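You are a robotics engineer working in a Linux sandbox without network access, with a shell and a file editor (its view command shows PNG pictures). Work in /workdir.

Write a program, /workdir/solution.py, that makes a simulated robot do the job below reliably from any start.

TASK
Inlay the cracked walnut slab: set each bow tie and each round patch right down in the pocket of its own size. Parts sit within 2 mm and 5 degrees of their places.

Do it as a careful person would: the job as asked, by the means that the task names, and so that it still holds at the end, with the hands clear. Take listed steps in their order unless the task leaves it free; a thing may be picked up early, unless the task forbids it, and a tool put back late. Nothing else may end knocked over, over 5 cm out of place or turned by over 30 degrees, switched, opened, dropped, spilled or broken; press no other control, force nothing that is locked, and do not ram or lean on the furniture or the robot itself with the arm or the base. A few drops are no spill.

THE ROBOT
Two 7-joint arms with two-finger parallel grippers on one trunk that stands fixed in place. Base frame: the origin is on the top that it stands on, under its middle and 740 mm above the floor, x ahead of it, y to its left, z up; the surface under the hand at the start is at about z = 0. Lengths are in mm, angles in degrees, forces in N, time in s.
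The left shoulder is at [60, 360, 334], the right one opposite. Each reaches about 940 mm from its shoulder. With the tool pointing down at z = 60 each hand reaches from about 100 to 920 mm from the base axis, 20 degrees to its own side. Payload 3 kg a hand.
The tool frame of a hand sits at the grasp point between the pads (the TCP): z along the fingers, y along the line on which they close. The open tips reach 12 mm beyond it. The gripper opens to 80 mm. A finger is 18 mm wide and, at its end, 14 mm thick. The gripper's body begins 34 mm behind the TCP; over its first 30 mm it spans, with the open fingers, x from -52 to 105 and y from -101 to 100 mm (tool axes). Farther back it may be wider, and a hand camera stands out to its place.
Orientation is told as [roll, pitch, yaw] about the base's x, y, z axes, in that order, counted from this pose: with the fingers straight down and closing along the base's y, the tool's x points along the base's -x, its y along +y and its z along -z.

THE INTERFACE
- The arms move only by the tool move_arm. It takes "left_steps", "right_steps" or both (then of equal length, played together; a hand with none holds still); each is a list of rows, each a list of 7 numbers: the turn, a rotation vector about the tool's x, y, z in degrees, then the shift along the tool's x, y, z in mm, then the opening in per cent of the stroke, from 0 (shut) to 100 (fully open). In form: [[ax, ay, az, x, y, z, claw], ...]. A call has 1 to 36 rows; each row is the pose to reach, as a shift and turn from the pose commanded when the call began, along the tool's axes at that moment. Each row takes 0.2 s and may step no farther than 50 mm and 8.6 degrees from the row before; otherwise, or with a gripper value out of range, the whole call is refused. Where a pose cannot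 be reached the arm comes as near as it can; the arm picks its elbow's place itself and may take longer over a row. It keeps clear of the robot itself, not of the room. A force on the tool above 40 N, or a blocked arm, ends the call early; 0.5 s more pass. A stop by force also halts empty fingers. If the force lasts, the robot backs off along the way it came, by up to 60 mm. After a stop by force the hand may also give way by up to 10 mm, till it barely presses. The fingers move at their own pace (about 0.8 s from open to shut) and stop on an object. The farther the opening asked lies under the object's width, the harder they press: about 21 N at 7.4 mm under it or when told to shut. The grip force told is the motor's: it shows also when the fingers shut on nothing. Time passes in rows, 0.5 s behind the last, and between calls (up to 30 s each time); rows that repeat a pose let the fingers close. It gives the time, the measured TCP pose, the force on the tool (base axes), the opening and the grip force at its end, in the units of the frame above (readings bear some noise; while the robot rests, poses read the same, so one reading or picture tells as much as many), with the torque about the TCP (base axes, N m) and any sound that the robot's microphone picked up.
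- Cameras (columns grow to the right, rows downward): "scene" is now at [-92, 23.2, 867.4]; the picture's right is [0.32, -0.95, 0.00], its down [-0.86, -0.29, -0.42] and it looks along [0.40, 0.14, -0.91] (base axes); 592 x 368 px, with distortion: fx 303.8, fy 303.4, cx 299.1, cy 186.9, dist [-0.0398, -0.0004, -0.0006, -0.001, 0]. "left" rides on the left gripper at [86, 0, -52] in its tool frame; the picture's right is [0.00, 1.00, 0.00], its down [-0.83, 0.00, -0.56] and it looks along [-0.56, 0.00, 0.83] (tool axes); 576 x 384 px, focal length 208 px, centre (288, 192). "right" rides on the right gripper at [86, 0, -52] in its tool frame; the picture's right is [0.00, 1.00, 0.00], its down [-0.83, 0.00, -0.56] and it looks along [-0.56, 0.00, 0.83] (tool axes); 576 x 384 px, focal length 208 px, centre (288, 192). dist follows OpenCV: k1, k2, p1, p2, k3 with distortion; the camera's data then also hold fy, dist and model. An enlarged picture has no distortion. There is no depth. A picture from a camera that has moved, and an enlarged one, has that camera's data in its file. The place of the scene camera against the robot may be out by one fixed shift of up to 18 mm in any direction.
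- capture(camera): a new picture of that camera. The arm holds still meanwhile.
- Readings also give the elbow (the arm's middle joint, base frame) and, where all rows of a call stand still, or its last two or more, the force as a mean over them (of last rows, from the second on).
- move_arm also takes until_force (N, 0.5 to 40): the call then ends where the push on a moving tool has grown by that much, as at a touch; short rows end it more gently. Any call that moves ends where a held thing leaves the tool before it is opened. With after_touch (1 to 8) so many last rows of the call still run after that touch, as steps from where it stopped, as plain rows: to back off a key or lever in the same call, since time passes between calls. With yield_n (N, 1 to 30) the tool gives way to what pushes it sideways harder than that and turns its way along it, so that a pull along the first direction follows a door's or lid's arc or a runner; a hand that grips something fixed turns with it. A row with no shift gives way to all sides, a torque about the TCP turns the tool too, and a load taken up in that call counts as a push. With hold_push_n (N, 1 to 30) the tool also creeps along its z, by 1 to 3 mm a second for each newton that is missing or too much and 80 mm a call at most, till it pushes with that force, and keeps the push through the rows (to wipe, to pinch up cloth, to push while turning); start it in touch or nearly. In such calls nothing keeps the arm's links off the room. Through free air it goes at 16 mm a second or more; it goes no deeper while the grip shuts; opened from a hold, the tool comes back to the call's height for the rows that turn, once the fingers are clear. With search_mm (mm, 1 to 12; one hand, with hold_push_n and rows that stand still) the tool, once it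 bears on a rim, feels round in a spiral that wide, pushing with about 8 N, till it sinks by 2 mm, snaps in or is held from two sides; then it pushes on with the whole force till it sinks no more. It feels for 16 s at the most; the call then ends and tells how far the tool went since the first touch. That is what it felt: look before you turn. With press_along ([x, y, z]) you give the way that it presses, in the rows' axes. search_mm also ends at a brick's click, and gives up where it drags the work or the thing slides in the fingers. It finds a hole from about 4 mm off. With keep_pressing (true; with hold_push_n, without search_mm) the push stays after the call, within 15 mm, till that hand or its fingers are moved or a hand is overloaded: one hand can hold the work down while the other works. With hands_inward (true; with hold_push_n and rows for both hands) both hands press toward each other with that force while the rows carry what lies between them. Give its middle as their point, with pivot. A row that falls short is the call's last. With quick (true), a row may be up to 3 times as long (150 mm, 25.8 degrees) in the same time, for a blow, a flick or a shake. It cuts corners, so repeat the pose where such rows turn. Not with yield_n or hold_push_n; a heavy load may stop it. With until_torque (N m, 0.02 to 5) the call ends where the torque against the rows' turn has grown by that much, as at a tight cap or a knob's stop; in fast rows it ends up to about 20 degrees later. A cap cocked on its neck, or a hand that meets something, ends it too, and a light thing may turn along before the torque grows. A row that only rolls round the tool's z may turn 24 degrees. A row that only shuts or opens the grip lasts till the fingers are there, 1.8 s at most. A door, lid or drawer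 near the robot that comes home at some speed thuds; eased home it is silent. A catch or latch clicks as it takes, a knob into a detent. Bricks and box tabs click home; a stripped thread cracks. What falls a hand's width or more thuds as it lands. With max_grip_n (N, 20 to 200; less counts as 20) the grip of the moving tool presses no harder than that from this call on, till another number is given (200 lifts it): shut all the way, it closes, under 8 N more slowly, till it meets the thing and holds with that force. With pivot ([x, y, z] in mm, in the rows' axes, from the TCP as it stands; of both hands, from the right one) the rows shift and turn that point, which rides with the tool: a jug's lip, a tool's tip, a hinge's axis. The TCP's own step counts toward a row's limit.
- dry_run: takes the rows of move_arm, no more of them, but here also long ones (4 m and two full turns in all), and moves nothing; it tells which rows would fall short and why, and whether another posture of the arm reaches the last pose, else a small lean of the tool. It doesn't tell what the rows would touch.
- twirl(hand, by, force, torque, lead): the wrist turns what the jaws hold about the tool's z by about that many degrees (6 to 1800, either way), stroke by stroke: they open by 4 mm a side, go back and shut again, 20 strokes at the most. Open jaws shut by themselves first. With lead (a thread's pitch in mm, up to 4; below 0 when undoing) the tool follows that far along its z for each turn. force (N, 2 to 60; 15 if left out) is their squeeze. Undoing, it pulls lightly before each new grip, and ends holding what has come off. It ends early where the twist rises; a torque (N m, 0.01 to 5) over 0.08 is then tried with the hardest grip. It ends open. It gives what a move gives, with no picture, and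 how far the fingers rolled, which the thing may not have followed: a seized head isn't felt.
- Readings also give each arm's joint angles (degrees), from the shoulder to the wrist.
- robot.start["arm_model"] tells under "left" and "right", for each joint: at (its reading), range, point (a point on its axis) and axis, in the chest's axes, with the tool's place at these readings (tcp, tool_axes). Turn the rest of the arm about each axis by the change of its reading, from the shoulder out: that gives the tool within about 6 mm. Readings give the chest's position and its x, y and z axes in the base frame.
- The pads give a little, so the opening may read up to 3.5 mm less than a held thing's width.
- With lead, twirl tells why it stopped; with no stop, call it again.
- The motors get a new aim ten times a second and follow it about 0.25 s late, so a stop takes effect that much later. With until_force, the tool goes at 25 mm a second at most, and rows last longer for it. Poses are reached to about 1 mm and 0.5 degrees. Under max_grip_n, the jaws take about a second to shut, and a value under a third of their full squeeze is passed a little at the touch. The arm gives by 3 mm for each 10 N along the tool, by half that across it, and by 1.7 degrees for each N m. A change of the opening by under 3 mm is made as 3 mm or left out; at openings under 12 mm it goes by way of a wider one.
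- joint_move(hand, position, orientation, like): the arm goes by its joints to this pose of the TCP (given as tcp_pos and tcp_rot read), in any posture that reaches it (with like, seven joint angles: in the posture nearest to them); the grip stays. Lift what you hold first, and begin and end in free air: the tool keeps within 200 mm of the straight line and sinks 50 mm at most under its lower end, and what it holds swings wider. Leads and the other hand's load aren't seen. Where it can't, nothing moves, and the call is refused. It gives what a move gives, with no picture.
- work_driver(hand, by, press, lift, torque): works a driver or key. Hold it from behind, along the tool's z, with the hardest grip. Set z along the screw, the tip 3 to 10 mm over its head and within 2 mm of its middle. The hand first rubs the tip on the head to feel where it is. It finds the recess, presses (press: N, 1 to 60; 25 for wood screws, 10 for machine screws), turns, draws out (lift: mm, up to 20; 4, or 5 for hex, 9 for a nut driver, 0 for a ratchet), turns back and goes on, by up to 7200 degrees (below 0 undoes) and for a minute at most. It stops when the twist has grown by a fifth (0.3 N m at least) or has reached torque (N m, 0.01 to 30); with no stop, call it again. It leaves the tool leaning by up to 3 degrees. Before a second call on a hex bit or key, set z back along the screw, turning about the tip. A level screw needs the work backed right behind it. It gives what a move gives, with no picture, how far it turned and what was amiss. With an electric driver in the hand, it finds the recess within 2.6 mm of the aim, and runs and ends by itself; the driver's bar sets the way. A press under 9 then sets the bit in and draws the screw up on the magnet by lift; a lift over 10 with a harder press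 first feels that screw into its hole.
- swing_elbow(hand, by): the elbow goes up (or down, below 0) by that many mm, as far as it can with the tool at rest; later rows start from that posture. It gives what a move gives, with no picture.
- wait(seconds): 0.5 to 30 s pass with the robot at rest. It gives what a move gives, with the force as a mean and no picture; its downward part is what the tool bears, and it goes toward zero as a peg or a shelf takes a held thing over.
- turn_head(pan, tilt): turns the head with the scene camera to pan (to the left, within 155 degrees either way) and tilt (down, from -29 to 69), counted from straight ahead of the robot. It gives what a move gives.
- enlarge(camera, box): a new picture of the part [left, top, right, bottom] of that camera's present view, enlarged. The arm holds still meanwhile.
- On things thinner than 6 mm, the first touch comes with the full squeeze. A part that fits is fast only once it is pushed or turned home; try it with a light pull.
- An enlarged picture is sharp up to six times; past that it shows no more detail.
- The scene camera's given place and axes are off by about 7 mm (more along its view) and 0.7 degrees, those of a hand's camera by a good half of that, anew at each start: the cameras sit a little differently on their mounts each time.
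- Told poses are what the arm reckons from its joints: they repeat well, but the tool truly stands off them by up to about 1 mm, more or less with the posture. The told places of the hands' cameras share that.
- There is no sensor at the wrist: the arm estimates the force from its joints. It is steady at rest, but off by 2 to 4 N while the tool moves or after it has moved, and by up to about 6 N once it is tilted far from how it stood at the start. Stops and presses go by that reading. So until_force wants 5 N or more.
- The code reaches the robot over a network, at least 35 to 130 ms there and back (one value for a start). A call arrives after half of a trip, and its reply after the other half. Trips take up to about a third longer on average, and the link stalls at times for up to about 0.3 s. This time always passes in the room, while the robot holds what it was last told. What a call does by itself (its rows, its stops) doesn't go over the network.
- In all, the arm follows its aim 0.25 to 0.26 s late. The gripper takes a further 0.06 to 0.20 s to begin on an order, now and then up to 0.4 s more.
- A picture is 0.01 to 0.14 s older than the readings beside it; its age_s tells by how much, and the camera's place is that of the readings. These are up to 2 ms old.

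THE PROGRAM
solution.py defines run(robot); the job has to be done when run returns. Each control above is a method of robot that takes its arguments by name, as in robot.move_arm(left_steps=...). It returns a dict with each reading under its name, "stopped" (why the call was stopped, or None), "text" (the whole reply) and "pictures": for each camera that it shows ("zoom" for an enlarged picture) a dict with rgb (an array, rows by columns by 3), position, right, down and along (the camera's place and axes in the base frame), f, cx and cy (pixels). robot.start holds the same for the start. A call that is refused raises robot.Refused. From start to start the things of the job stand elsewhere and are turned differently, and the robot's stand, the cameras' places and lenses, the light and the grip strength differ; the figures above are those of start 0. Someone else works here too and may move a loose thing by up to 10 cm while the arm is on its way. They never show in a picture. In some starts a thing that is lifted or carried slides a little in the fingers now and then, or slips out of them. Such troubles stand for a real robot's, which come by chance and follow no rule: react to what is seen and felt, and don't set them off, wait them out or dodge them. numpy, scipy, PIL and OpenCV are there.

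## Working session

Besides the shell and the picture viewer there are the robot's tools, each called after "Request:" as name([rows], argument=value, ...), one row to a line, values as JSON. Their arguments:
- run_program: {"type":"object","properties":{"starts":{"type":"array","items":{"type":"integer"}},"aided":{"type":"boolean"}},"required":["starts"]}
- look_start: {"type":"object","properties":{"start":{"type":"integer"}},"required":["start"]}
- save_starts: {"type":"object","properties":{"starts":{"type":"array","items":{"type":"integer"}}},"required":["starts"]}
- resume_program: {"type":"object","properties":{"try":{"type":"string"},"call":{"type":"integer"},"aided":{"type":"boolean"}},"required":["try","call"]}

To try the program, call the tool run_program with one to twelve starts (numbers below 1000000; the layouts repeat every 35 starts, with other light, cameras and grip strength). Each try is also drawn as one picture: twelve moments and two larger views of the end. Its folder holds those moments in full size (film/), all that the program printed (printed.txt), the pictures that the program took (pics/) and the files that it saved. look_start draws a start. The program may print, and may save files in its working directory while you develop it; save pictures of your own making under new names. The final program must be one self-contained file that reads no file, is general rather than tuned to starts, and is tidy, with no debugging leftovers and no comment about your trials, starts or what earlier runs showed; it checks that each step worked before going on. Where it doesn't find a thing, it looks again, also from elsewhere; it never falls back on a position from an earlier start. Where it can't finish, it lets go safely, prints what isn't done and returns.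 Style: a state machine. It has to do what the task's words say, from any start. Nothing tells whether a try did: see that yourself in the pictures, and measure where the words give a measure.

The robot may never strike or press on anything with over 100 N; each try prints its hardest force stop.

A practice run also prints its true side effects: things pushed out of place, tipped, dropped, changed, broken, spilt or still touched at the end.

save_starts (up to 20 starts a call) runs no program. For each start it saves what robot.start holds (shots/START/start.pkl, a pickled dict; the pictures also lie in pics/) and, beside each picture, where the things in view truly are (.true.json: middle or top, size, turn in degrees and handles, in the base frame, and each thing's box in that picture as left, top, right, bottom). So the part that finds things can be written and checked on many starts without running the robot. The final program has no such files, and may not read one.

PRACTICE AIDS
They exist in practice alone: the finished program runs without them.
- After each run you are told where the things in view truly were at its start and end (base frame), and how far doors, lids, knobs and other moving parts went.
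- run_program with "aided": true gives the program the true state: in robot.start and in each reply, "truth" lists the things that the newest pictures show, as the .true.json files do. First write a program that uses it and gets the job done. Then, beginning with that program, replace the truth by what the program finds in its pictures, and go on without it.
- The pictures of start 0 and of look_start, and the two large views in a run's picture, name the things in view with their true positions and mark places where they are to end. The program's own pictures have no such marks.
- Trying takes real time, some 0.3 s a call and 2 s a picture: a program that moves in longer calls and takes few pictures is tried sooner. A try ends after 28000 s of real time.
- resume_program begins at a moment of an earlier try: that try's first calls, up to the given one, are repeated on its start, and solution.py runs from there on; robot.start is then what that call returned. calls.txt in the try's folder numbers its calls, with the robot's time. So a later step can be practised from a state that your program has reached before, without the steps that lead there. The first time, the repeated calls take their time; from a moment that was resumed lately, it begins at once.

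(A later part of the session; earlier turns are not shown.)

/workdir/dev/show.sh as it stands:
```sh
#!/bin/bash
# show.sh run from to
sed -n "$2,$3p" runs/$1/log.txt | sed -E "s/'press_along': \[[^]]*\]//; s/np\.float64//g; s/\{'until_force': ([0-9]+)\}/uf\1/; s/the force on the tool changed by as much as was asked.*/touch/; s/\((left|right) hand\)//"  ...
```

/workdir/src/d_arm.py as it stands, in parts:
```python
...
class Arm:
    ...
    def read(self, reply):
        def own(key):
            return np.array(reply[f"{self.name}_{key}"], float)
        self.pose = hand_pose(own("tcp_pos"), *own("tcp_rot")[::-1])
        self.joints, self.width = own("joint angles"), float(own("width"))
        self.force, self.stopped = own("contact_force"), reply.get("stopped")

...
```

```bash
cd /workdir; dev/show.sh 018_start11 710 737 260; echo; dev/show.sh 018_start13 296 318 260; echo;  dev/show.sh 018_start13 843 865 260; echo; dev/show.sh 018_start15 600 620 260
```

```text
#499 t705.4 joint r  [242.3, -241.2, 99.0] [0.6, -0.1, 90.2] F [1.5, 1.0, -0.7] w 24.2 q [99, 11, -77, 160, -147, -21, 81] 
== AIM ('round', 25)
#500 enlarge right pic75
  fit measure_in_hand [ 243.1 -240.9   86. ] 90.0 seen 0.82 agree 0.89 scale 1.0
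#501 enlarge right pic76
  fit fit_pocket [ 243.  -240.    39.3] -0.0 seen 1.0 agree 1.0 scale 1.0
  inhand [-0.2 -0.9 13. ] [ 0.001  0.003 -1.   ]
  pocket [243.0, -240.0, 39.0, -0.0] goal [242.0, -240.2, 52.5, -89.8]
== INSERT ('round', 25)
#502 t706.5 move_ r  [242.1, -240.6, 83.3] [0.1, 0.0, 90.2] F [1.7, 0.7, 0.1] w 24.2 q [88, 13, -67, 161, -140, -18, 72] 
#503 t707.4 move_ r  [242.0, -240.1, 70.4] [0.0, 0.0, 90.2] F [0.8, 1.9, -0.6] w 24.2 q [78, 13, -59, 162, -133, -16, 64] 
#504 t708.8 move_ r uf7 [241.8, -240.4, 61.9] [0.2, 0.2, 90.2] F [2.3, 0.5, 0.1] w 24.2 q [72, 14, -54, 163, -128, -14, 58] ['stopped in row 4 : touch
#505 t717.4 move_ r {'hold_push_n': 14, , 'search_mm': 3.5} [242.1, -240.0, 51.4] [0.0, 0.0, 90.5] F [2.1, 1.6, 1.9] w 24.2 q [60, 13, -44, 165, -121, -11, 48] ['the right tool went since the first touch: [-0.1, -0.2, -1.1]', 'stopped in row 3 : the force on t
#506 t718.6 wait r {'seconds': 0.6} [242.1, -240.0, 51.4] [0.0, 0.0, 90.5] F [2.0, 1.2, 2.3] w 24.2 q [60, 13, -44, 165, -121, -11, 48] []
#507 t719.8 move_ r  [242.0, -240.0, 51.3] [0.0, 0.0, 90.5] F [1.5, 1.3, -1.1] w 34.1 q [60, 13, -44, 165, -121, -11, 48] []
#508 t721.0 move_ r  [242.2, -240.6, 77.8] [0.0, -0.1, 90.4] F [2.0, 1.9, -0.1] w 34.1 q [85, 13, -65, 162, -136, -17, 67] []
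== PRESS ('round', 25)
#509 t722.5 move_ r  [242.2, -240.5, 77.4] [0.0, -0.1, 90.5] F [2.0, 1.9, -0.7] w 0.0 q [85, 13, -65, 162, -136, -17, 67] []
#510 t724.5 move_ r uf8 [242.9, -239.8, 62.2] [0.0, 0.0, 90.5] F [1.5, 1.3, 0.2] w 0.0 q [72, 14, -54, 163, -127, -14, 56] ['stopped in row 7 : touch
#511 t725.8 move_ r {'hold_push_n': 18, } [243.0, -239.8, 62.2] [0.0, -0.1, 90.5] F [1.0, 1.5, 6.5] w 0.0 q [72, 14, -54, 163, -127, -14, 55] []
#512 t726.9 move_ r  [242.3, -239.9, 93.1] [0.0, -0.1, 90.4] F [1.2, 1.1, -1.2] w 0.0 q [97, 12, -76, 161, -143, -20, 76] []
== CHOOSE ('round', 25)
  way left [279.0, 151.9, 24.3, -30.0] tilt 15 cost 338 w 20 36 taker None
== APPROACH ('round', 20)
#513 t730.1 joint r  [302.5, -343.9, 143.2] [0.0, -0.1, 90.5] F [1.3, 0.3, -0.9] w 0.0 q [94, 14, -100, 155, -151, -31, 58] []
#514 t732.1 joint r  [511.2, -395.1, 173.2] [-29.4, -11.3, 50.6] F [1.8, 2.6, -0.3] w 0.0 q [57, 0, -71, 149, -100, 3, 37] []
#515 t734.1 joint r  [513.1, -573.3, 292.7] [-26.8, -13.0, -0.3] F [0.6, 1.7, 0.0] w 0.0 q [12, -14, -33, 143, -50, 37, 19] []
#516 t736.1 joint r  [406.6, -559.9, 400.2] [0.2, 0.0, -30.1] F [1.8, 0.8, -0.6] w 0.0 q [-27, -28, -3, 137, -1, 72, 1] []

  pocket [315.1, -52.3, 39.0, -7.8] goal [315.1, -52.2, 52.7, 172.1]
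== INSERT ('tie', 84)
#210 t327.4 move_ r  [315.0, -52.8, 82.2] [0.1, -0.1, -7.7] F [0.9, -1.1, -1.6] w 16.6 q [48, 8, 2, 156, -1, 16, 59] 
#211 t328.1 move_ r  [315.1, -52.6, 71.0] [0.1, 0.0, -8.2] F [0.1, -0.3, -0.8] w 16.6 q [48, 10, 2, 156, -2, 14, 60] 
#212 t329.6 move_ r uf7 [315.5, -51.7, 62.0] [0.1, 0.0, -8.2] F [-0.5, -1.2, -0.1] w 16.6 q [48, 12, 2, 155, -2, 13, 60] ['stopped in row 4 : touch
#213 t332.4 move_ r {'hold_push_n': 14, , 'search_mm': 3.5} [314.9, -52.2, 52.0] [-0.2, 0.1, -8.0] F [-0.7, -1.3, -1.4] w 16.6 q [48, 14, 2, 155, -2, 11, 60] ['the right tool went since the first touch: [-0.5, -0.4, -9.7]', 'stopped in row 3 : it sank and bear
#214 t333.5 wait r {'seconds': 0.6} [315.0, -52.0, 51.9] [-0.2, 0.1, -8.0] F [-0.8, -1.8, -0.7] w 16.6 q [48, 14, 2, 155, -2, 11, 60] 
#215 t334.7 move_ r  [314.9, -52.0, 51.9] [-0.2, 0.1, -8.0] F [-0.8, -1.6, -1.2] w 26.5 q [48, 14, 2, 155, -2, 11, 60] 
#216 t335.9 move_ r  [315.0, -52.4, 77.7] [-0.2, 0.0, -8.0] F [-0.4, -1.3, -1.5] w 26.5 q [48, 9, 2, 156, -2, 16, 60] 
== PRESS ('tie', 84)
#217 t337.1 move_ r  [315.0, -52.4, 77.7] [-0.2, 0.1, -8.0] F [-0.5, -1.4, -1.5] w 0.0 q [48, 9, 2, 156, -2, 16, 60] 
#218 t339.0 move_ r uf8 [315.2, -52.2, 61.9] [-0.2, 0.1, -8.0] F [-0.4, -1.9, -1.5] w 0.0 q [48, 12, 2, 155, -2, 13, 60] ['stopped in row 7 : the force on the tool passed its limit at 40 N (the readings are from after the']
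#219 t340.2 move_ r {'hold_push_n': 18, } [315.2, -52.1, 61.8] [-0.1, 0.0, -8.0] F [-4.8, -7.9, 18.8] w 0.0 q [48, 12, 2, 155, -2, 13, 60] []
#220 t341.2 move_ r  [315.0, -52.6, 86.7] [-0.2, 0.1, -8.0] F [-0.2, -0.8, -2.6] w 0.0 q [47, 7, 3, 156, -1, 17, 59] []
== CHOOSE ('tie', 84)
  way left [342.9, 110.1, 23.4, 91.8] tilt 0 cost 19 w 15.5 31.5 taker None
== APPROACH ('tie', 72)
#221 t342.8 joint r  [374.2, -157.0, 136.4] [0.0, 0.1, -8.0] F [-1.5, -0.1, -0.6] w 0.0 q [37, -6, -4, 161, -1, 25, 42] []
#222 t344.2 joint r  [495.7, -272.0, 218.2] [-0.1, 0.2, -15.3] F [-0.2, -1.5, -1.8] w 0.0 q [15, -8, -3, 146, -1, 42, 27] []
#223 t345.7 joint r  [541.5, -444.5, 318.6] [0.2, 0.0, -22.5] F [-0.8, -0.9, -0.1] w 0.0 q [-7, -9, -3, 131, 0, 58, 13] []
#224 t347.9 joint r  [489.7, -619.3, 429.7] [-0.1, -0.2, -29.7] F [-0.3, -0.7, -1.9] w 0.0 q [-30, -11, -1, 116, 0, 74, -1] []
#225 t350.4 joint l  [543.6, 419.0, 323.0] [-0.1, -0.3, -9.3] F [0.7, -1.1, 0.3] w 0.0 q [-6, -10, -1, 131, 0, 58, -16] []
#226 t351.8 joint l  [484.0, 227.4, 225.3] [-0.1, -0.1, -49.0] F [0.9, -0.5, -0.4] w 0.0 q [16, -8, 2, 146, 1, 43, -32] []

== AIM ('round', 25)
#586 enlarge right pic95
  fit measure_in_hand [ 241.1 -238.5   85.7] 60.0 seen 0.84 agree 0.93 scale 1.0
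#587 enlarge right pic96
  fit fit_pocket [ 241.1 -239.9   38.7] -0.0 seen 1.0 agree 1.0 scale 1.0
  inhand [-0.5  0.6 13.3] [ 0.005 -0.012 -1.   ]
  pocket [241.1, -239.9, 39.0, -0.0] goal [241.3, -240.5, 52.8, -119.6]
== INSERT ('round', 25)
#588 t843.0 move_ r  [241.3, -239.9, 83.5] [-0.3, 0.2, 60.3] F [-1.1, -0.4, -0.1] w 23.9 q [-18, 12, 64, 161, 143, -18, -159] []
#589 t843.8 move_ r  [241.6, -240.7, 71.1] [-0.8, 0.2, 60.4] F [-0.5, 0.0, 0.4] w 23.9 q [-7, 12, 56, 162, 135, -15, -148] []
#590 t845.2 move_ r uf7 [241.5, -241.2, 61.7] [-0.8, 0.3, 60.4] F [-1.8, -1.4, 0.0] w 23.9 q [1, 13, 49, 163, 129, -13, -141] ['stopped in row 4 : touch
#591 t848.0 move_ r {'hold_push_n': 14, , 'search_mm': 3.5} [241.1, -240.3, 51.4] [-0.5, -0.1, 60.3] F [0.0, -0.5, 3.1] w 23.9 q [12, 12, 40, 165, 122, -10, -131] ['the right tool went since the first touch: [-0.7, 0.5, -10.1]', 'stopped in row 3 : the force o
#592 t849.2 wait r {'seconds': 0.6} [241.1, -240.3, 51.4] [-0.5, -0.1, 60.3] F [-0.1, -0.4, 3.7] w 23.9 q [12, 12, 40, 165, 122, -10, -131] []
#593 t850.8 move_ r  [241.2, -240.6, 51.3] [-0.3, -0.1, 60.3] F [1.7, -1.8, 8.9] w 33.5 q [11, 13, 41, 165, 122, -10, -132] []
#594 t851.8 move_ r  [240.9, -241.0, 77.2] [-0.6, -0.1, 60.4] F [-0.7, -0.4, -1.4] w 34.1 q [-15, 12, 63, 162, 136, -16, -151] []
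== PRESS ('round', 25)
#595 t853.2 move_ r  [240.1, -240.8, 77.0] [-0.6, -0.1, 60.3] F [-1.0, -0.9, -1.1] w 0.0 q [-15, 12, 63, 162, 137, -16, -151] []
#596 t855.2 move_ r uf8 [241.7, -239.9, 62.0] [-0.5, -0.1, 60.3] F [0.0, -0.8, 4.1] w 0.0 q [-2, 13, 52, 164, 127, -13, -139] ['stopped in row 7 : touch
#597 t856.4 move_ r {'hold_push_n': 18, } [241.7, -239.9, 62.0] [-0.5, -0.1, 60.3] F [-0.6, -1.3, 4.5] w 0.0 q [-2, 13, 52, 164, 127, -14, -139] []
#598 t857.5 move_ r  [241.2, -239.0, 93.6] [-0.7, -0.2, 60.4] F [-1.2, -1.2, -0.8] w 0.0 q [-29, 11, 75, 161, 144, -19, -161] []
== CHOOSE ('round', 25)
  way left [349.1, 249.4, 24.3, -30.0] tilt 15 cost 332 w 20 36 taker None
== APPROACH ('round', 20)

#399 t540.1 move_ r  [242.5, -239.7, 82.8] [-0.9, 0.4, -0.3] F [0.0, 0.3, 0.2] w 24.1 q [-19, 13, 65, 160, 140, -19, -95] 
#400 t540.9 move_ r  [243.1, -240.8, 70.4] [-0.3, 0.5, -0.3] F [-1.3, 0.2, 0.5] w 24.1 q [-12, 14, 59, 162, 134, -17, -89] 
#401 t542.9 move_ r uf7 [242.9, -239.8, 52.1] [-0.3, 0.5, -0.3] F [-0.7, -0.2, 1.4] w 24.1 q [4, 15, 46, 163, 124, -12, -76] ['stopped in row 6 : touch
#402 t544.0 move_ r {'hold_push_n': 14, } [242.8, -239.8, 51.3] [-0.5, 0.4, -0.4] F [-0.5, -1.1, 6.8] w 24.1 q [6, 14, 45, 163, 123, -12, -74] 
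#403 t545.2 wait r {'seconds': 0.6} [242.8, -239.8, 51.3] [-0.5, 0.4, -0.4] F [-0.5, -1.1, 6.8] w 24.1 q [6, 14, 45, 163, 123, -12, -74] 
#404 t546.8 move_ r  [242.6, -239.6, 51.4] [-0.5, 0.4, -0.3] F [-0.8, -0.2, -0.1] w 33.9 q [6, 14, 45, 164, 123, -12, -74] 
#405 t548.0 move_ r  [242.2, -239.6, 76.5] [-0.5, 0.3, -0.3] F [0.5, -0.3, -1.2] w 33.9 q [-16, 14, 63, 161, 136, -18, -90] 
== PRESS ('round', 25)
#406 t549.4 move_ r  [242.2, -239.6, 76.3] [-0.5, 0.3, -0.3] F [0.5, -0.1, -1.1] w 0.0 q [-16, 14, 63, 161, 136, -18, -90] 
#407 t551.4 move_ r uf8 [243.4, -238.6, 62.2] [-0.5, 0.3, -0.3] F [1.1, 1.1, -0.1] w 0.0 q [-5, 15, 54, 162, 128, -15, -81] ['stopped in row 7 : touch
#408 t552.5 move_ r {'hold_push_n': 18, } [243.5, -238.6, 62.2] [-0.4, 0.1, -0.3] F [1.1, 1.6, 1.3] w 0.0 q [-4, 14, 54, 163, 128, -15, -80] ['stopped in row 3 : the force on the tool passed its limit at 43 N (the readings are from after the']
#409 t553.6 move_ r  [242.3, -238.7, 93.5] [-0.5, 0.1, -0.3] F [-0.6, 0.4, -1.6] w 0.0 q [-28, 12, 74, 160, 144, -20, -100] []
== CHOOSE ('round', 25)
  way right [468.0, 225.1, 24.3, -180.0] tilt 15 cost 338 w 20 36 taker None
== APPROACH ('round', 20)
#410 t557.7 joint r  [447.8, 43.0, 142.8] [44.1, -1.5, -7.2] F [1.7, 2.8, -0.6] w 0.0 q [0, 24, 48, 131, 100, 10, -51] []
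#411 t559.6 joint r  [485.0, 208.3, 182.5] [48.7, 15.5, 10.0] F [2.5, 2.5, -1.1] w 0.0 q [23, 37, 27, 101, 55, 39, -2] []
#412 t561.6 joint r  [478.6, 225.3, 144.9] [-0.1, 14.8, 0.0] F [-1.0, -0.9, -0.9] w 0.0 q [50, 49, 3, 71, 10, 70, 47] []
#413 t562.6 joint r  [478.9, 225.1, 66.0] [0.0, 15.0, 0.1] F [0.9, -0.5, -0.5] w 0.0 q [51, 56, 1, 70, 12, 64, 45] []
#414 t564.0 move_ r  [478.6, 224.8, 64.4] [0.0, 15.0, 0.1] F [0.9, 0.0, -0.3] w 36.1 q [51, 56, 1, 71, 12, 64, 45] []
#415 enlarge right pic72
```

```bash
cd /workdir; dev/show.sh 018_start13 742 768 230; echo; dev/show.sh 018_start13 900 990 230 | grep -v "joint "; echo; dev/show.sh 018_start3 774 806 230
```

```text
#522 enlarge right pic85
  fit measure_in_hand [234.1 -55.6  86. ] 59.7 seen 0.89 agree 0.95 scale 1.0
#523 enlarge right pic86
  fit fit_pocket [230.6 -60.3  38.2] -0.0 seen 1.0 agree 1.0 scale 1.0
  inhand [-1.4  0.5 13.8] [-0.001 -0.01  -1.   ]
  pocket [230.6, -60.3, 39.0, -0.0] goal [230.3, -61.7, 53.3, -120.3]
== INSERT ('round', 35)
#524 t756.6 move_ r  [230.4, -60.8, 83.2] [-0.5, -0.1, 60.0] F [-0.7, 0.1, -0.5] w 33.8 q [56, 2, 4, 166, -3, 12, 3] []
#525 t757.4 move_ r  [230.2, -62.6, 71.6] [-0.6, 0.0, 60.0] F [-1.4, -0.9, 0.0] w 33.8 q [56, 4, 3, 166, -5, 10, 4] []
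#526 t759.0 move_ r uf7 [231.2, -60.2, 64.5] [-0.5, -0.1, 59.5] F [0.5, -0.1, -0.2] w 33.8 q [56, 6, 3, 165, -6, 8, 5] ['stopped in row 5 : touch
#527 t763.7 move_ r {'hold_push_n': 14, , 'search_mm': 3.5} [231.3, -59.6, 60.2] [-0.7, 0.2, 59.3] F [-0.2, -0.9, -0.2] w 33.8 q [57, 8, 2, 164, -7, 8, 6] ['the right tool went since the first touch: [0.3, 0.5, -4.1]', 'stopped in
#528 t764.9 wait r {'seconds': 0.6} [231.3, -59.6, 60.3] [-0.7, 0.2, 59.3] F [-0.3, -1.7, -0.5] w 33.8 q [57, 8, 2, 164, -7, 8, 6] []
#529 t766.1 move_ r  [231.1, -59.9, 89.8] [-0.7, 0.3, 59.3] F [-0.6, -1.1, -1.5] w 33.8 q [56, 0, 4, 165, -3, 14, 4] []
35 mm round patch: didn't go in
== CARRY ('round', 35)
#530 t768.4 joint r  [233.6, -61.1, 100.1] [-0.7, 0.2, 0.3] F [-0.5, -1.2, -1.1] w 33.8 q [54, -2, 6, 165, 0, 17, 60] []
== AIM ('round', 35)
#531 enlarge right pic87
  fit measure_in_hand [233.4 -61.5  82. ] 0.2 seen 0.98 agree 0.95 scale 1.0
#532 enlarge right pic88
  fit fit_pocket [230.4 -60.5  38.5] -0.0 seen 0.74 agree 1.0 scale 1.0
  inhand [ 0.1 -0.2 18.1] [-0.111  0.005 -0.994]
  pocket [230.4, -60.5, 39.0, -0.0] goal [228.5, -60.4, 57.5, -179.8]
== INSERT ('round', 35)
#533 t769.6 move_ r  [228.7, -60.1, 88.0] [0.3, -6.4, -0.3] F [-0.7, -1.3, -0.2] w 33.8 q [50, 1, 6, 166, -30, 11, 86] []
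#534 t770.4 move_ r  [228.5, -60.1, 75.2] [0.3, -6.4, 0.2] F [-0.5, -1.3, -1.2] w 33.8 q [50, 4, 4, 165, -39, 9, 92] []
#535 t771.8 move_ r uf7 [228.6, -60.6, 65.2] [0.2, -6.5, 0.3] F [-0.1, -1.3, -1.1] w 33.8 q [57, 7, -3, 164, -43, 7, 96] ['stopped in row 5 : touch

== AIM ('round', 20)
#628 enlarge left pic99
  fit measure_in_hand [ 239.7 -379.9   87.3] 59.8 seen 0.82 agree 0.97 scale 1.0
#629 enlarge left pic100
  fit fit_pocket [ 240.2 -379.7   39.7] 0.0 seen 1.0 agree 1.0 scale 1.0
  inhand [ 3.9 -0.6 13.9] [-0.235  0.01  -0.972]
  pocket [240.2, -379.7, 39.0, 0.0] goal [239.9, -380.4, 53.9, 30.0]
== INSERT ('round', 20)
#630 t902.0 move_ l  [239.8, -380.8, 83.6] [0.9, -13.5, -150.1] F [0.0, -2.4, 1.0] w 19.0 q [37, 76, 62, 70, -54, 61, -56] []
#631 t902.8 move_ l  [239.8, -380.7, 71.8] [0.5, -13.7, -150.0] F [0.0, -0.7, 0.5] w 19.0 q [37, 77, 61, 69, -54, 61, -56] []
#632 t904.4 move_ l uf7 [239.7, -380.3, 63.2] [0.5, -13.7, -150.0] F [1.1, -1.8, 0.7] w 18.7 q [38, 78, 61, 69, -54, 60, -56] ['stopped in row 5 : touch
#633 t910.3 move_ l {'hold_push_n': 14, , 'search_mm': 3.5} [239.3, -381.4, 61.8] [0.0, -13.7, -149.6] F [0.1, -2.2, 1.1] w 18.7 q [38, 77, 60, 68, -53, 60, -57] ['the left tool went since the first touch: [-0.2, -1.1, -1.1]', 'st
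#634 t911.4 wait r {'seconds': 0.6} [490.7, -619.0, 429.8] [0.1, 0.0, -29.9] F [-1.4, -1.1, -1.6] w 0.0 q [-31, -11, 0, 116, 0, 74, -1] []
#635 t912.6 move_ l  [239.2, -381.6, 91.6] [-0.1, -13.6, -149.6] F [-0.1, -1.7, 0.0] w 18.7 q [37, 76, 63, 69, -54, 63, -56] []
20 mm round patch: didn't go in
== CARRY ('round', 20)
== AIM ('round', 20)
#637 enlarge left pic101
  fit measure_in_hand [ 237.5 -380.8   84.3] 61.2 seen 0.83 agree 0.93 scale 1.0
#638 enlarge left pic102
  fit fit_pocket [ 239.8 -379.7   39.6] 0.0 seen 1.0 agree 1.0 scale 1.0
  inhand [ 1.4 -0.7 16.8] [-0.508  0.007 -0.862]
  pocket [239.8, -379.7, 39.0, 0.0] goal [246.4, -376.3, 54.7, 31.4]
== INSERT ('round', 20)
#639 t915.1 move_ l  [246.5, -376.7, 85.4] [0.5, -30.8, -148.6] F [-0.7, -2.4, 0.0] w 18.7 q [27, 86, 73, 74, -54, 56, -61] []
#640 t915.9 move_ l  [245.7, -376.5, 72.3] [0.6, -30.7, -148.6] F [-0.9, -0.9, 0.7] w 18.7 q [28, 84, 69, 74, -50, 53, -63] []
#641 t917.5 move_ l uf7 [246.0, -376.7, 64.2] [0.7, -30.8, -148.7] F [0.9, -2.3, -0.3] w 18.7 q [28, 85, 68, 74, -50, 52, -63] ['stopped in row 5 : touch
#642 t928.1 move_ l {'hold_push_n': 14, , 'search_mm': 3.5} [242.8, -379.3, 57.5] [-0.9, -31.0, -148.1] F [0.6, -1.8, 2.4] w 18.7 q [30, 85, 67, 72, -47, 54, -64] ['the left tool went since the first touch: [-3.7, -3.1, -6.9]', 's
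#643 t929.2 wait r {'seconds': 0.6} [490.7, -618.9, 429.8] [0.1, 0.0, -29.9] F [-1.4, -1.0, -1.4] w 0.0 q [-31, -11, 0, 116, 0, 74, -1] []
#644 t930.4 move_ l  [242.5, -379.5, 86.5] [-0.8, -31.0, -148.2] F [-0.1, -1.5, 0.1] w 18.7 q [29, 82, 68, 73, -46, 55, -63] []
20 mm round patch: didn't go in
== CARRY ('round', 20)
20 mm round patch: this grip doesn't reach the pocket
== SET_DOWN ('round', 20)
#655 enlarge left pic103
  fit measure_in_hand [405.2 130.7  70.8] 45.5 seen 0.76 agree 0.74 scale 1.0
#656 t947.8 move_ l uf10 [400.1, 129.3, 32.8] [-3.5, -18.7, -163.2] F [0.4, -1.4, 0.8] w 18.7 q [31, 21, 1, 141, 21, 34, -151] []
#657 t949.2 move_ l uf6 [401.4, 128.2, 26.7] [-3.5, -18.7, -163.2] F [0.7, -1.6, 3.0] w 18.7 q [31, 23, 1, 141, 21, 34, -151] ['stopped in row 4 : touch
#658 t950.4 wait r {'seconds': 0.6} [490.3, -619.0, 429.4] [0.1, 0.0, -29.9] F [-1.1, -0.5, -1.5] w 0.0 q [-31, -11, 0, 116, 0, 74, -1] []
#659 t951.6 move_ l  [400.5, 128.7, 26.8] [-3.5, -18.8, -163.2] F [1.1, -2.0, 2.3] w 35.9 q [31, 22, 1, 141, 21, 34, -151] []
#660 t952.4 move_ l  [407.0, 129.1, 45.1] [-3.5, -18.7, -163.2] F [-0.5, -2.0, -0.7] w 35.9 q [31, 20, 0, 141, 19, 36, -150] []
#661 t953.5 move_ l  [406.7, 130.6, 80.7] [0.3, -30.5, -165.0] F [-0.2, -2.1, 0.0] w 35.9 q [25, 18, 2, 137, 25, 52, -158] []
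== CHOOSE ('round', 20)
  way left [400.0, 129.6, 24.4, -45.0] tilt 15 cost 316 w 20 36 taker None
== APPROACH ('round', 20)
#663 t957.4 move_ l  [407.8, 122.4, 65.1] [-0.2, -15.1, 135.1] F [0.3, -0.5, 0.2] w 35.9 q [33, 17, 2, 141, -6, 37, -185] []
#664 enlarge left pic104
  fit fit_part [398.4 123.5  10.2] 45.0 seen 1.0 agree 0.21 scale 1.0
20 mm round patch: no longer where it was
== RECOVER ('round', 20)
#668 t965.8 move_ l  [418.8, 111.4, 241.6] [0.0, 29.9, -44.7] F [-0.1, -2.0, 0.2] w 79.8 q [42, 5, -6, 124, -4, 81, -7] []
#669 enlarge left pic105
  strays [('tie', [417.0, -37.0, 50.0], 17)] leaflet [616.6, -159.4, 26.5, 88.5]
  parts 2 [(25, [391.0, 128.9, 10.4, 0.0]), (20, [52.8, 181.6, 10.4, 0.0])]
== CHOOSE ('round', 20)
  way right [52.8, 181.6, 24.3, -90.0] tilt 15 cost 394 w 20 36 taker None
== APPROACH ('round', 20)
#679 t984.9 move_ r  [52.9, 170.4, 64.5] [0.0, -15.1, 90.2] F [-0.1, -1.2, -0.5] w 35.9 q [62, 28, 21, 134, -57, 8, 44] []
#680 enlarge right pic106
  fit fit_part [ 52.8 181.6  10.4] 0.0 seen 1.0 agree 0.0 scale 1.0
20 mm round patch: no longer where it was
== RECOVER ('round', 20)
#684 t993.0 move_ r  [71.5, 163.1, 241.6] [-0.1, 30.1, -45.2] F [-1.6, -0.6, 0.4] w 79.8 q [77, -2, 10, 140, 50, 30, 90] []
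#685 enlarge right pic107

#541 t743.6 joint l  [237.7, -378.9, 101.1] [0.3, -13.6, -150.2] F [0.4, -0.4, -0.3] w 19.2 q [35, 78, 68, 70, -59, 66, -54] 
== AIM ('round', 20)
#542 enlarge left pic81
  fit measure_in_hand [ 237.3 -380.6   87. ] 59.8 seen 0.79 agree 0.96 scale 1.0
#543 enlarge left pic82
  fit fit_pocket [ 240.8 -380.8   39.5] 0.0 seen 1.0 agree 1.0 scale 1.0
  inhand [ 2.2  1.2 14. ] [-0.242  0.007 -0.97 ]
  pocket [240.8, -380.8, 39.0, 0.0] goal [241.2, -379.0, 53.6, 29.8]
== INSERT ('round', 20)
#544 t744.5 move_ l  [241.2, -378.9, 83.6] [0.6, -14.0, -150.2] F [-1.5, -0.5, 0.2] w 19.2 q [35, 79, 67, 70, -60, 64, -55] 
#545 t745.3 move_ l  [241.7, -378.9, 72.3] [0.6, -14.0, -150.2] F [-2.3, -1.5, 0.5] w 19.2 q [35, 80, 66, 69, -60, 63, -55] 
#546 t746.9 move_ l uf7 [241.1, -379.6, 63.2] [0.6, -14.0, -150.2] F [-0.6, -1.3, 0.9] w 19.2 q [36, 81, 66, 69, -60, 62, -55] ['stopped in row 5 : touch
#547 t757.8 move_ l {'hold_push_n': 14, , 'search_mm': 3.5} [237.3, -381.4, 56.4] [0.3, -13.9, -149.7] F [-0.1, 0.6, 0.7] w 19.2 q [37, 80, 64, 68, -58, 61, -55] ['the left tool went since the first touch: [-3.7, -1.8, -6.1]', 'st
#548 t759.0 wait r {'seconds': 0.6} [490.0, -620.4, 430.0] [0.1, -0.1, -30.0] F [1.2, -0.2, 0.5] w 0.0 q [-30, -11, -1, 116, 0, 74, -1] 
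#549 t760.4 move_ l  [236.3, -381.5, 86.3] [0.3, -13.9, -149.7] F [-0.8, -0.8, -0.8] w 19.2 q [36, 78, 65, 69, -57, 63, -55] 
20 mm round patch: didn't go in
== CARRY ('round', 20)
#550 t761.4 joint l  [242.0, -378.6, 100.7] [0.3, -13.9, -150.2] F [-1.5, -0.8, -0.4] w 19.2 q [36, 75, 64, 70, -54, 63, -56] 
== AIM ('round', 20)
#551 enlarge left pic83
  fit measure_in_hand [ 242.7 -380.    89.6] 60.9 seen 0.76 agree 0.91 scale 1.0
#552 enlarge left pic84
  fit fit_pocket [ 240.7 -380.9   39.5] 0.0 seen 1.0 agree 1.0 scale 1.0
  inhand [ 2.5  1.5 10.9] [-0.512 -0.002 -0.859]
  pocket [240.7, -380.9, 39.0, 0.0] goal [242.9, -377.9, 50.1, 31.1]
== INSERT ('round', 20)
#553 t762.8 move_ l  [242.3, -378.4, 80.6] [0.1, -31.1, -148.6] F [-1.4, -1.6, 0.2] w 19.2 q [29, 83, 69, 74, -48, 54, -63] 
#554 t763.6 move_ l  [242.3, -377.7, 67.4] [-0.4, -30.7, -148.9] F [-1.5, -1.4, 0.3] w 19.2 q [29, 84, 68, 73, -48, 54, -64] 
#555 t765.1 move_ l uf7 [243.4, -378.2, 60.3] [-0.3, -30.6, -148.9] F [-2.1, -0.8, 1.9] w 19.2 q [30, 85, 67, 72, -48, 54, -64] ['stopped in row 5 : touch
#556 t775.0 move_ l {'hold_push_n': 14, , 'search_mm': 3.5} [240.2, -379.9, 54.6] [-0.2, -29.8, -148.2] F [-2.7, 0.2, 2.7] w 19.2 q [31, 84, 66, 72, -48, 52, -64] ['the left tool went since the first touch: [-2.9, -1.8, -5.1]', 's
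#557 t776.2 wait r {'seconds': 0.6} [489.9, -620.6, 429.9] [0.1, -0.1, -30.0] F [1.1, -0.1, 1.1] w 0.0 q [-30, -11, -1, 116, 0, 74, -1] 
#558 t777.4 move_ l  [240.1, -380.0, 54.7] [-0.2, -29.8, -148.2] F [-3.0, -0.4, 2.2] w 29.2 q [31, 84, 66, 72, -48, 52, -64] 
#559 t778.3 move_ l  [239.9, -379.9, 80.7] [-0.1, -29.8, -148.2] F [-0.9, -1.2, 0.4] w 29.2 q [30, 82, 67, 74, -47, 53, -62] 
```

```bash
cd /workdir; cat > dev/ins.py <<'E'
import re,sys,glob,numpy as np
rows=[]
for d in sys.argv[1:]:
    L=open(d+'/log.txt').read().split('\n')
    for n,l in enumerate(L):
        if l.startswith('== INSERT'):
            kind=eval(l[10:]); goal=np.array(eval(L[n-1].split('goal ')[1])); M=[]
            for m in L[n+1:]:
                if m.startswith('== '): nxt=m[3:8]; break
                g=re.match(r"#\d+ t(\S+) move_ (\w) (\{.*?\})? ?(\[[^\]]*\]) (\[[^\]]*\]) F",m)
                if g: M.append((float(g[1]),g[2],g[3] or '',np.array(eval(g[4])),np.array(eval(g[5]))))
            T=[m for m in M if 'until' in m[2]]; P=[m for m in M if 'hold' in m[2]]
            if not T or not P: continue
            T,P=T[-1],P[-1]; y=np.radians(T[4][2]); R=np.array([[-np.cos(y),-np.sin(y)],[-np.sin(y),np.cos(y)]])
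            rows.append((kind,d[-7:],T[1],round(T[4][1]),R@(T[3][:2]-goal[:2]),T[3][2]-goal[2],R@(P[3][:2]-goal[:2]),P[3][2]-goal[2],P[0]-T[0],nxt))
for form in('round','tie'):
    R=[r for r in rows if r[0][0]==form]
    if form=='round':
        for r in R: print(r[0][1],r[1],r[2],r[3],'touch',r[4].round(1),round(r[5],1),'end',r[6].round(1),round(r[7],1),round(r[8],1),r[9])
    print(form,len(R),'straight in',sum(r[5]<4 for r in R),'fails',sum(r[9]!='PRESS' for r in R))
    ok=[r for r in R if r[9]=='PRESS' and np.abs(r[6]).max()<2.5]
    print(' touch err',np.mean([r[4] for r in ok],0).round(2),np.std([r[4] for r in ok],0).round(2),'end err',np.mean([r[6] for r in ok],0).round(2),np.std([r[6] for r in ok],0).round(2),'z',np.mean([r[7] for r in ok]).round(2),np.std([r[7] for r in ok]).round(2))
E
python3 dev/ins.py runs/018_* runs/017_*
```

```text
35 start11 r 0 touch [ 0.6 -0.1] 9.1 end [-0.1 -0.1] -0.6 5.1 PRESS
30 start11 r 1 touch [-0.3  0.1] 8.6 end [-0.3  0.2] -0.1 6.5 PRESS
25 start11 r 0 touch [0.2 0.2] 9.4 end [-0.2 -0.1] -1.1 8.6 PRESS
20 start11 l -15 touch [-0.2  0.7] 0.4 end [-0.2  0.9] 0.2 1.2 PRESS
20 start11 r 0 touch [0.3 0.3] 1.0 end [-0.1  0.3] 0.2 1.2 PRESS
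35 start13 r 0 touch [-1.7 -0. ] 11.2 end [-2.3  0.2] 6.9 4.7 CARRY
35 start13 r -6 touch [-0.1 -0.2] 7.7 end [0.5 0.5] -1.2 6.6 PRESS
30 start13 r 0 touch [-0.4 -0.1] -0.6 end [-0.5 -0.1] -0.9 1.2 PRESS
25 start13 r 0 touch [ 0.5 -0.5] 8.9 end [-0.1  0.3] -1.4 2.8 PRESS
20 start13 l -14 touch [-0.1 -0.2] 9.3 end [-1.   0.6] 7.9 5.9 CARRY
20 start13 l -31 touch [-0.5  0.1] 9.5 end [-4.6  0.7] 2.8 10.6 CARRY
20 start13 r -14 touch [-0.2 -0. ] -0.3 end [-0.2 -0.1] -0.5 1.2 PRESS
20 start13 r 0 touch [-0.3  0.2] -1.0 end [-0.9  0. ] -1.8 1.2 PRESS
35 start15 r 0 touch [-0.1  0.2] 8.7 end [-0.4 -0. ] -0.1 5.6 PRESS
30 start15 r 1 touch [0.1 0.3] 9.0 end [-0.3  0.1] -0.4 5.8 PRESS
25 start15 r 0 touch [-0.2  0.2] -0.4 end [-0.1  0.2] -1.2 1.1 PRESS
20 start15 r 15 touch [-0.3  0.1] 0.2 end [-0.3  0.1] 0.0 1.2 PRESS
20 start15 l 0 touch [ 0.2 -0.2] 9.1 end [-0.7 -0.2] 0.1 7.8 PRESS
35 start19 l -15 touch [-0.1 -0.1] 8.9 end [ 0.5 -0.3] 0.3 5.6 PRESS
30 start19 l 0 touch [ 0.1 -0.2] -0.2 end [ 0.3 -0.1] -0.3 1.1 PRESS
25 start19 l 2 touch [-0.5 -0.3] 0.4 end [-0.5 -0.4] 0.1 1.1 PRESS
20 start19 l -1 touch [0.1 0.2] 0.4 end [0.1 0.4] 0.2 1.2 PRESS
20 start19 l 1 touch [-0.4 -0.1] 0.5 end [-0.5 -0.3] 0.2 1.1 PRESS
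35 start23 l 1 touch [-0.2 -0.3] -0.7 end [-0.5 -0.4] -1.2 1.2 PRESS
30 start23 r 0 touch [ 0.1 -0.2] 0.0 end [-0.  -0.1] -1.1 1.2 PRESS
25 start23 r 0 touch [-0.9  0.3] 9.3 end [0.2 0.3] -1.4 12.3 PRESS
20 start23 r 16 touch [-0.1  0.5] 8.6 end [-0.5  0.2] -0.1 5.5 PRESS
20 start23 r -17 touch [-1.5  0.3] -0.7 end [-1.3  0.3] -0.9 1.1 PRESS
35 start29 r 0 touch [-0.6 -0. ] 0.4 end [-0.7 -0.2] 0.1 1.2 PRESS
30 start29 r 0 touch [-0.4 -0.2] 0.3 end [-0.4 -0.1] 0.0 1.1 PRESS
25 start29 r 0 touch [0.7 0.1] 9.5 end [-0.  -0.1] -0.3 8.8 PRESS
20 start29 r -15 touch [-0.7 -0.5] 8.3 end [-0.   0.2] -0.3 6.2 PRESS
20 start29 r 2 touch [0.1 0. ] 8.3 end [-0.5  0.1] -1.0 2.7 PRESS
35 _start3 r 0 touch [0.1 0.1] 9.2 end [-0.7 -0.2] 0.3 5.8 PRESS
30 _start3 r 0 touch [-0.6  0.1] 9.0 end [-0.4  0. ] -0.1 2.6 PRESS
25 _start3 r 0 touch [-0.2  0.2] 0.4 end [-0.3  0.1] -0.5 1.2 PRESS
20 _start3 l -14 touch [-0.4  0.5] 9.6 end [-4.6  0.1] 2.8 10.9 CARRY
20 _start3 l -31 touch [0.3 0.5] 10.2 end [-3.3  0.3] 4.5 9.9 PRESS
20 _start3 r 0 touch [-0.2  0. ] 0.7 end [-0.1 -0.1] 0.6 1.2 PRESS
35 start30 r 0 touch [0.2 0.6] 9.0 end [0.2 0.5] -0.4 2.8 PRESS
30 start30 r 2 touch [-0.3 -0.1] 0.1 end [-0.6 -0.1] -0.2 1.1 PRESS
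25 start30 r 0 touch [ 0.8 -0.3] 8.9 end [-2.2  0. ] 2.0 5.7 PRESS
20 start30 r 20 touch [0.6 0.5] 1.2 end [0.5 0.4] 1.0 1.2 PRESS
20 start30 r -15 touch [-0.4 -0.3] 0.0 end [-0.7 -0.3] -0.2 1.2 PRESS
35 start26 l 0 touch [-0.3  0.1] 9.7 end [ 0.1 -0.7] 0.8 6.2 PRESS
30 start26 l 2 touch [-0.7 -0.5] 9.4 end [0.2 0.3] 0.0 2.6 PRESS
25 start26 l 1 touch [-0.2 -0.1] 0.7 end [-0.3 -0.2] 0.4 1.2 PRESS
20 start26 l 1 touch [-0.3 -0.1] 0.8 end [-0.4  0. ] 0.6 1.2 PRESS
20 start26 l 1 touch [-0.3  0.7] 9.9 end [0.1 0.2] 0.2 3.4 PRESS
35 _start3 r 0 touch [-0.4  0.2] -0.7 end [-0.5  0.3] -0.8 1.2 PRESS
30 _start3 r 2 touch [-0.3  0.2] 8.3 end [-0.7 -0.2] -1.3 6.5 PRESS
25 _start3 r 0 touch [-0.2 -0. ] -0.7 end [-0.1 -0.2] -1.4 1.1 PRESS
20 _start3 l -14 touch [0.1 0.3] 10.2 end [-1.6  0.1] 0.1 7.6 PRESS
20 _start3 r 0 touch [-0.2  0.4] -0.4 end [-0.3  0.5] -0.5 1.1 PRESS
35 _start4 r 0 touch [-0.6 -0.4] -0.2 end [-0.6 -0.4] -0.4 1.2 PRESS
30 _start4 r 0 touch [-0.4 -0.2] -0.3 end [-0.6  0. ] -0.5 1.2 PRESS
25 _start4 r -14 touch [0.  0.2] -0.1 end [0.1 0.2] -0.3 1.2 PRESS
20 _start4 l 0 touch [-0.   0.1] 8.9 end [-0.5 -0.4] 0.3 5.7 PRESS
20 _start4 l 0 touch [-0.1 -0.1] 0.2 end [-0.  -0.2] 0.0 1.2 PRESS
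round 59 straight in 30 fails 4
 touch err [-0.15  0.04] [0.4  0.29] end err [-0.32  0.02] [0.48 0.28] z -0.27 0.7
tie 86 straight in 55 fails 0
 touch err [0.09 0.01] [0.31 0.28] end err [ 0.23 -0.01] [0.51 0.34] z 0.19 0.59
```

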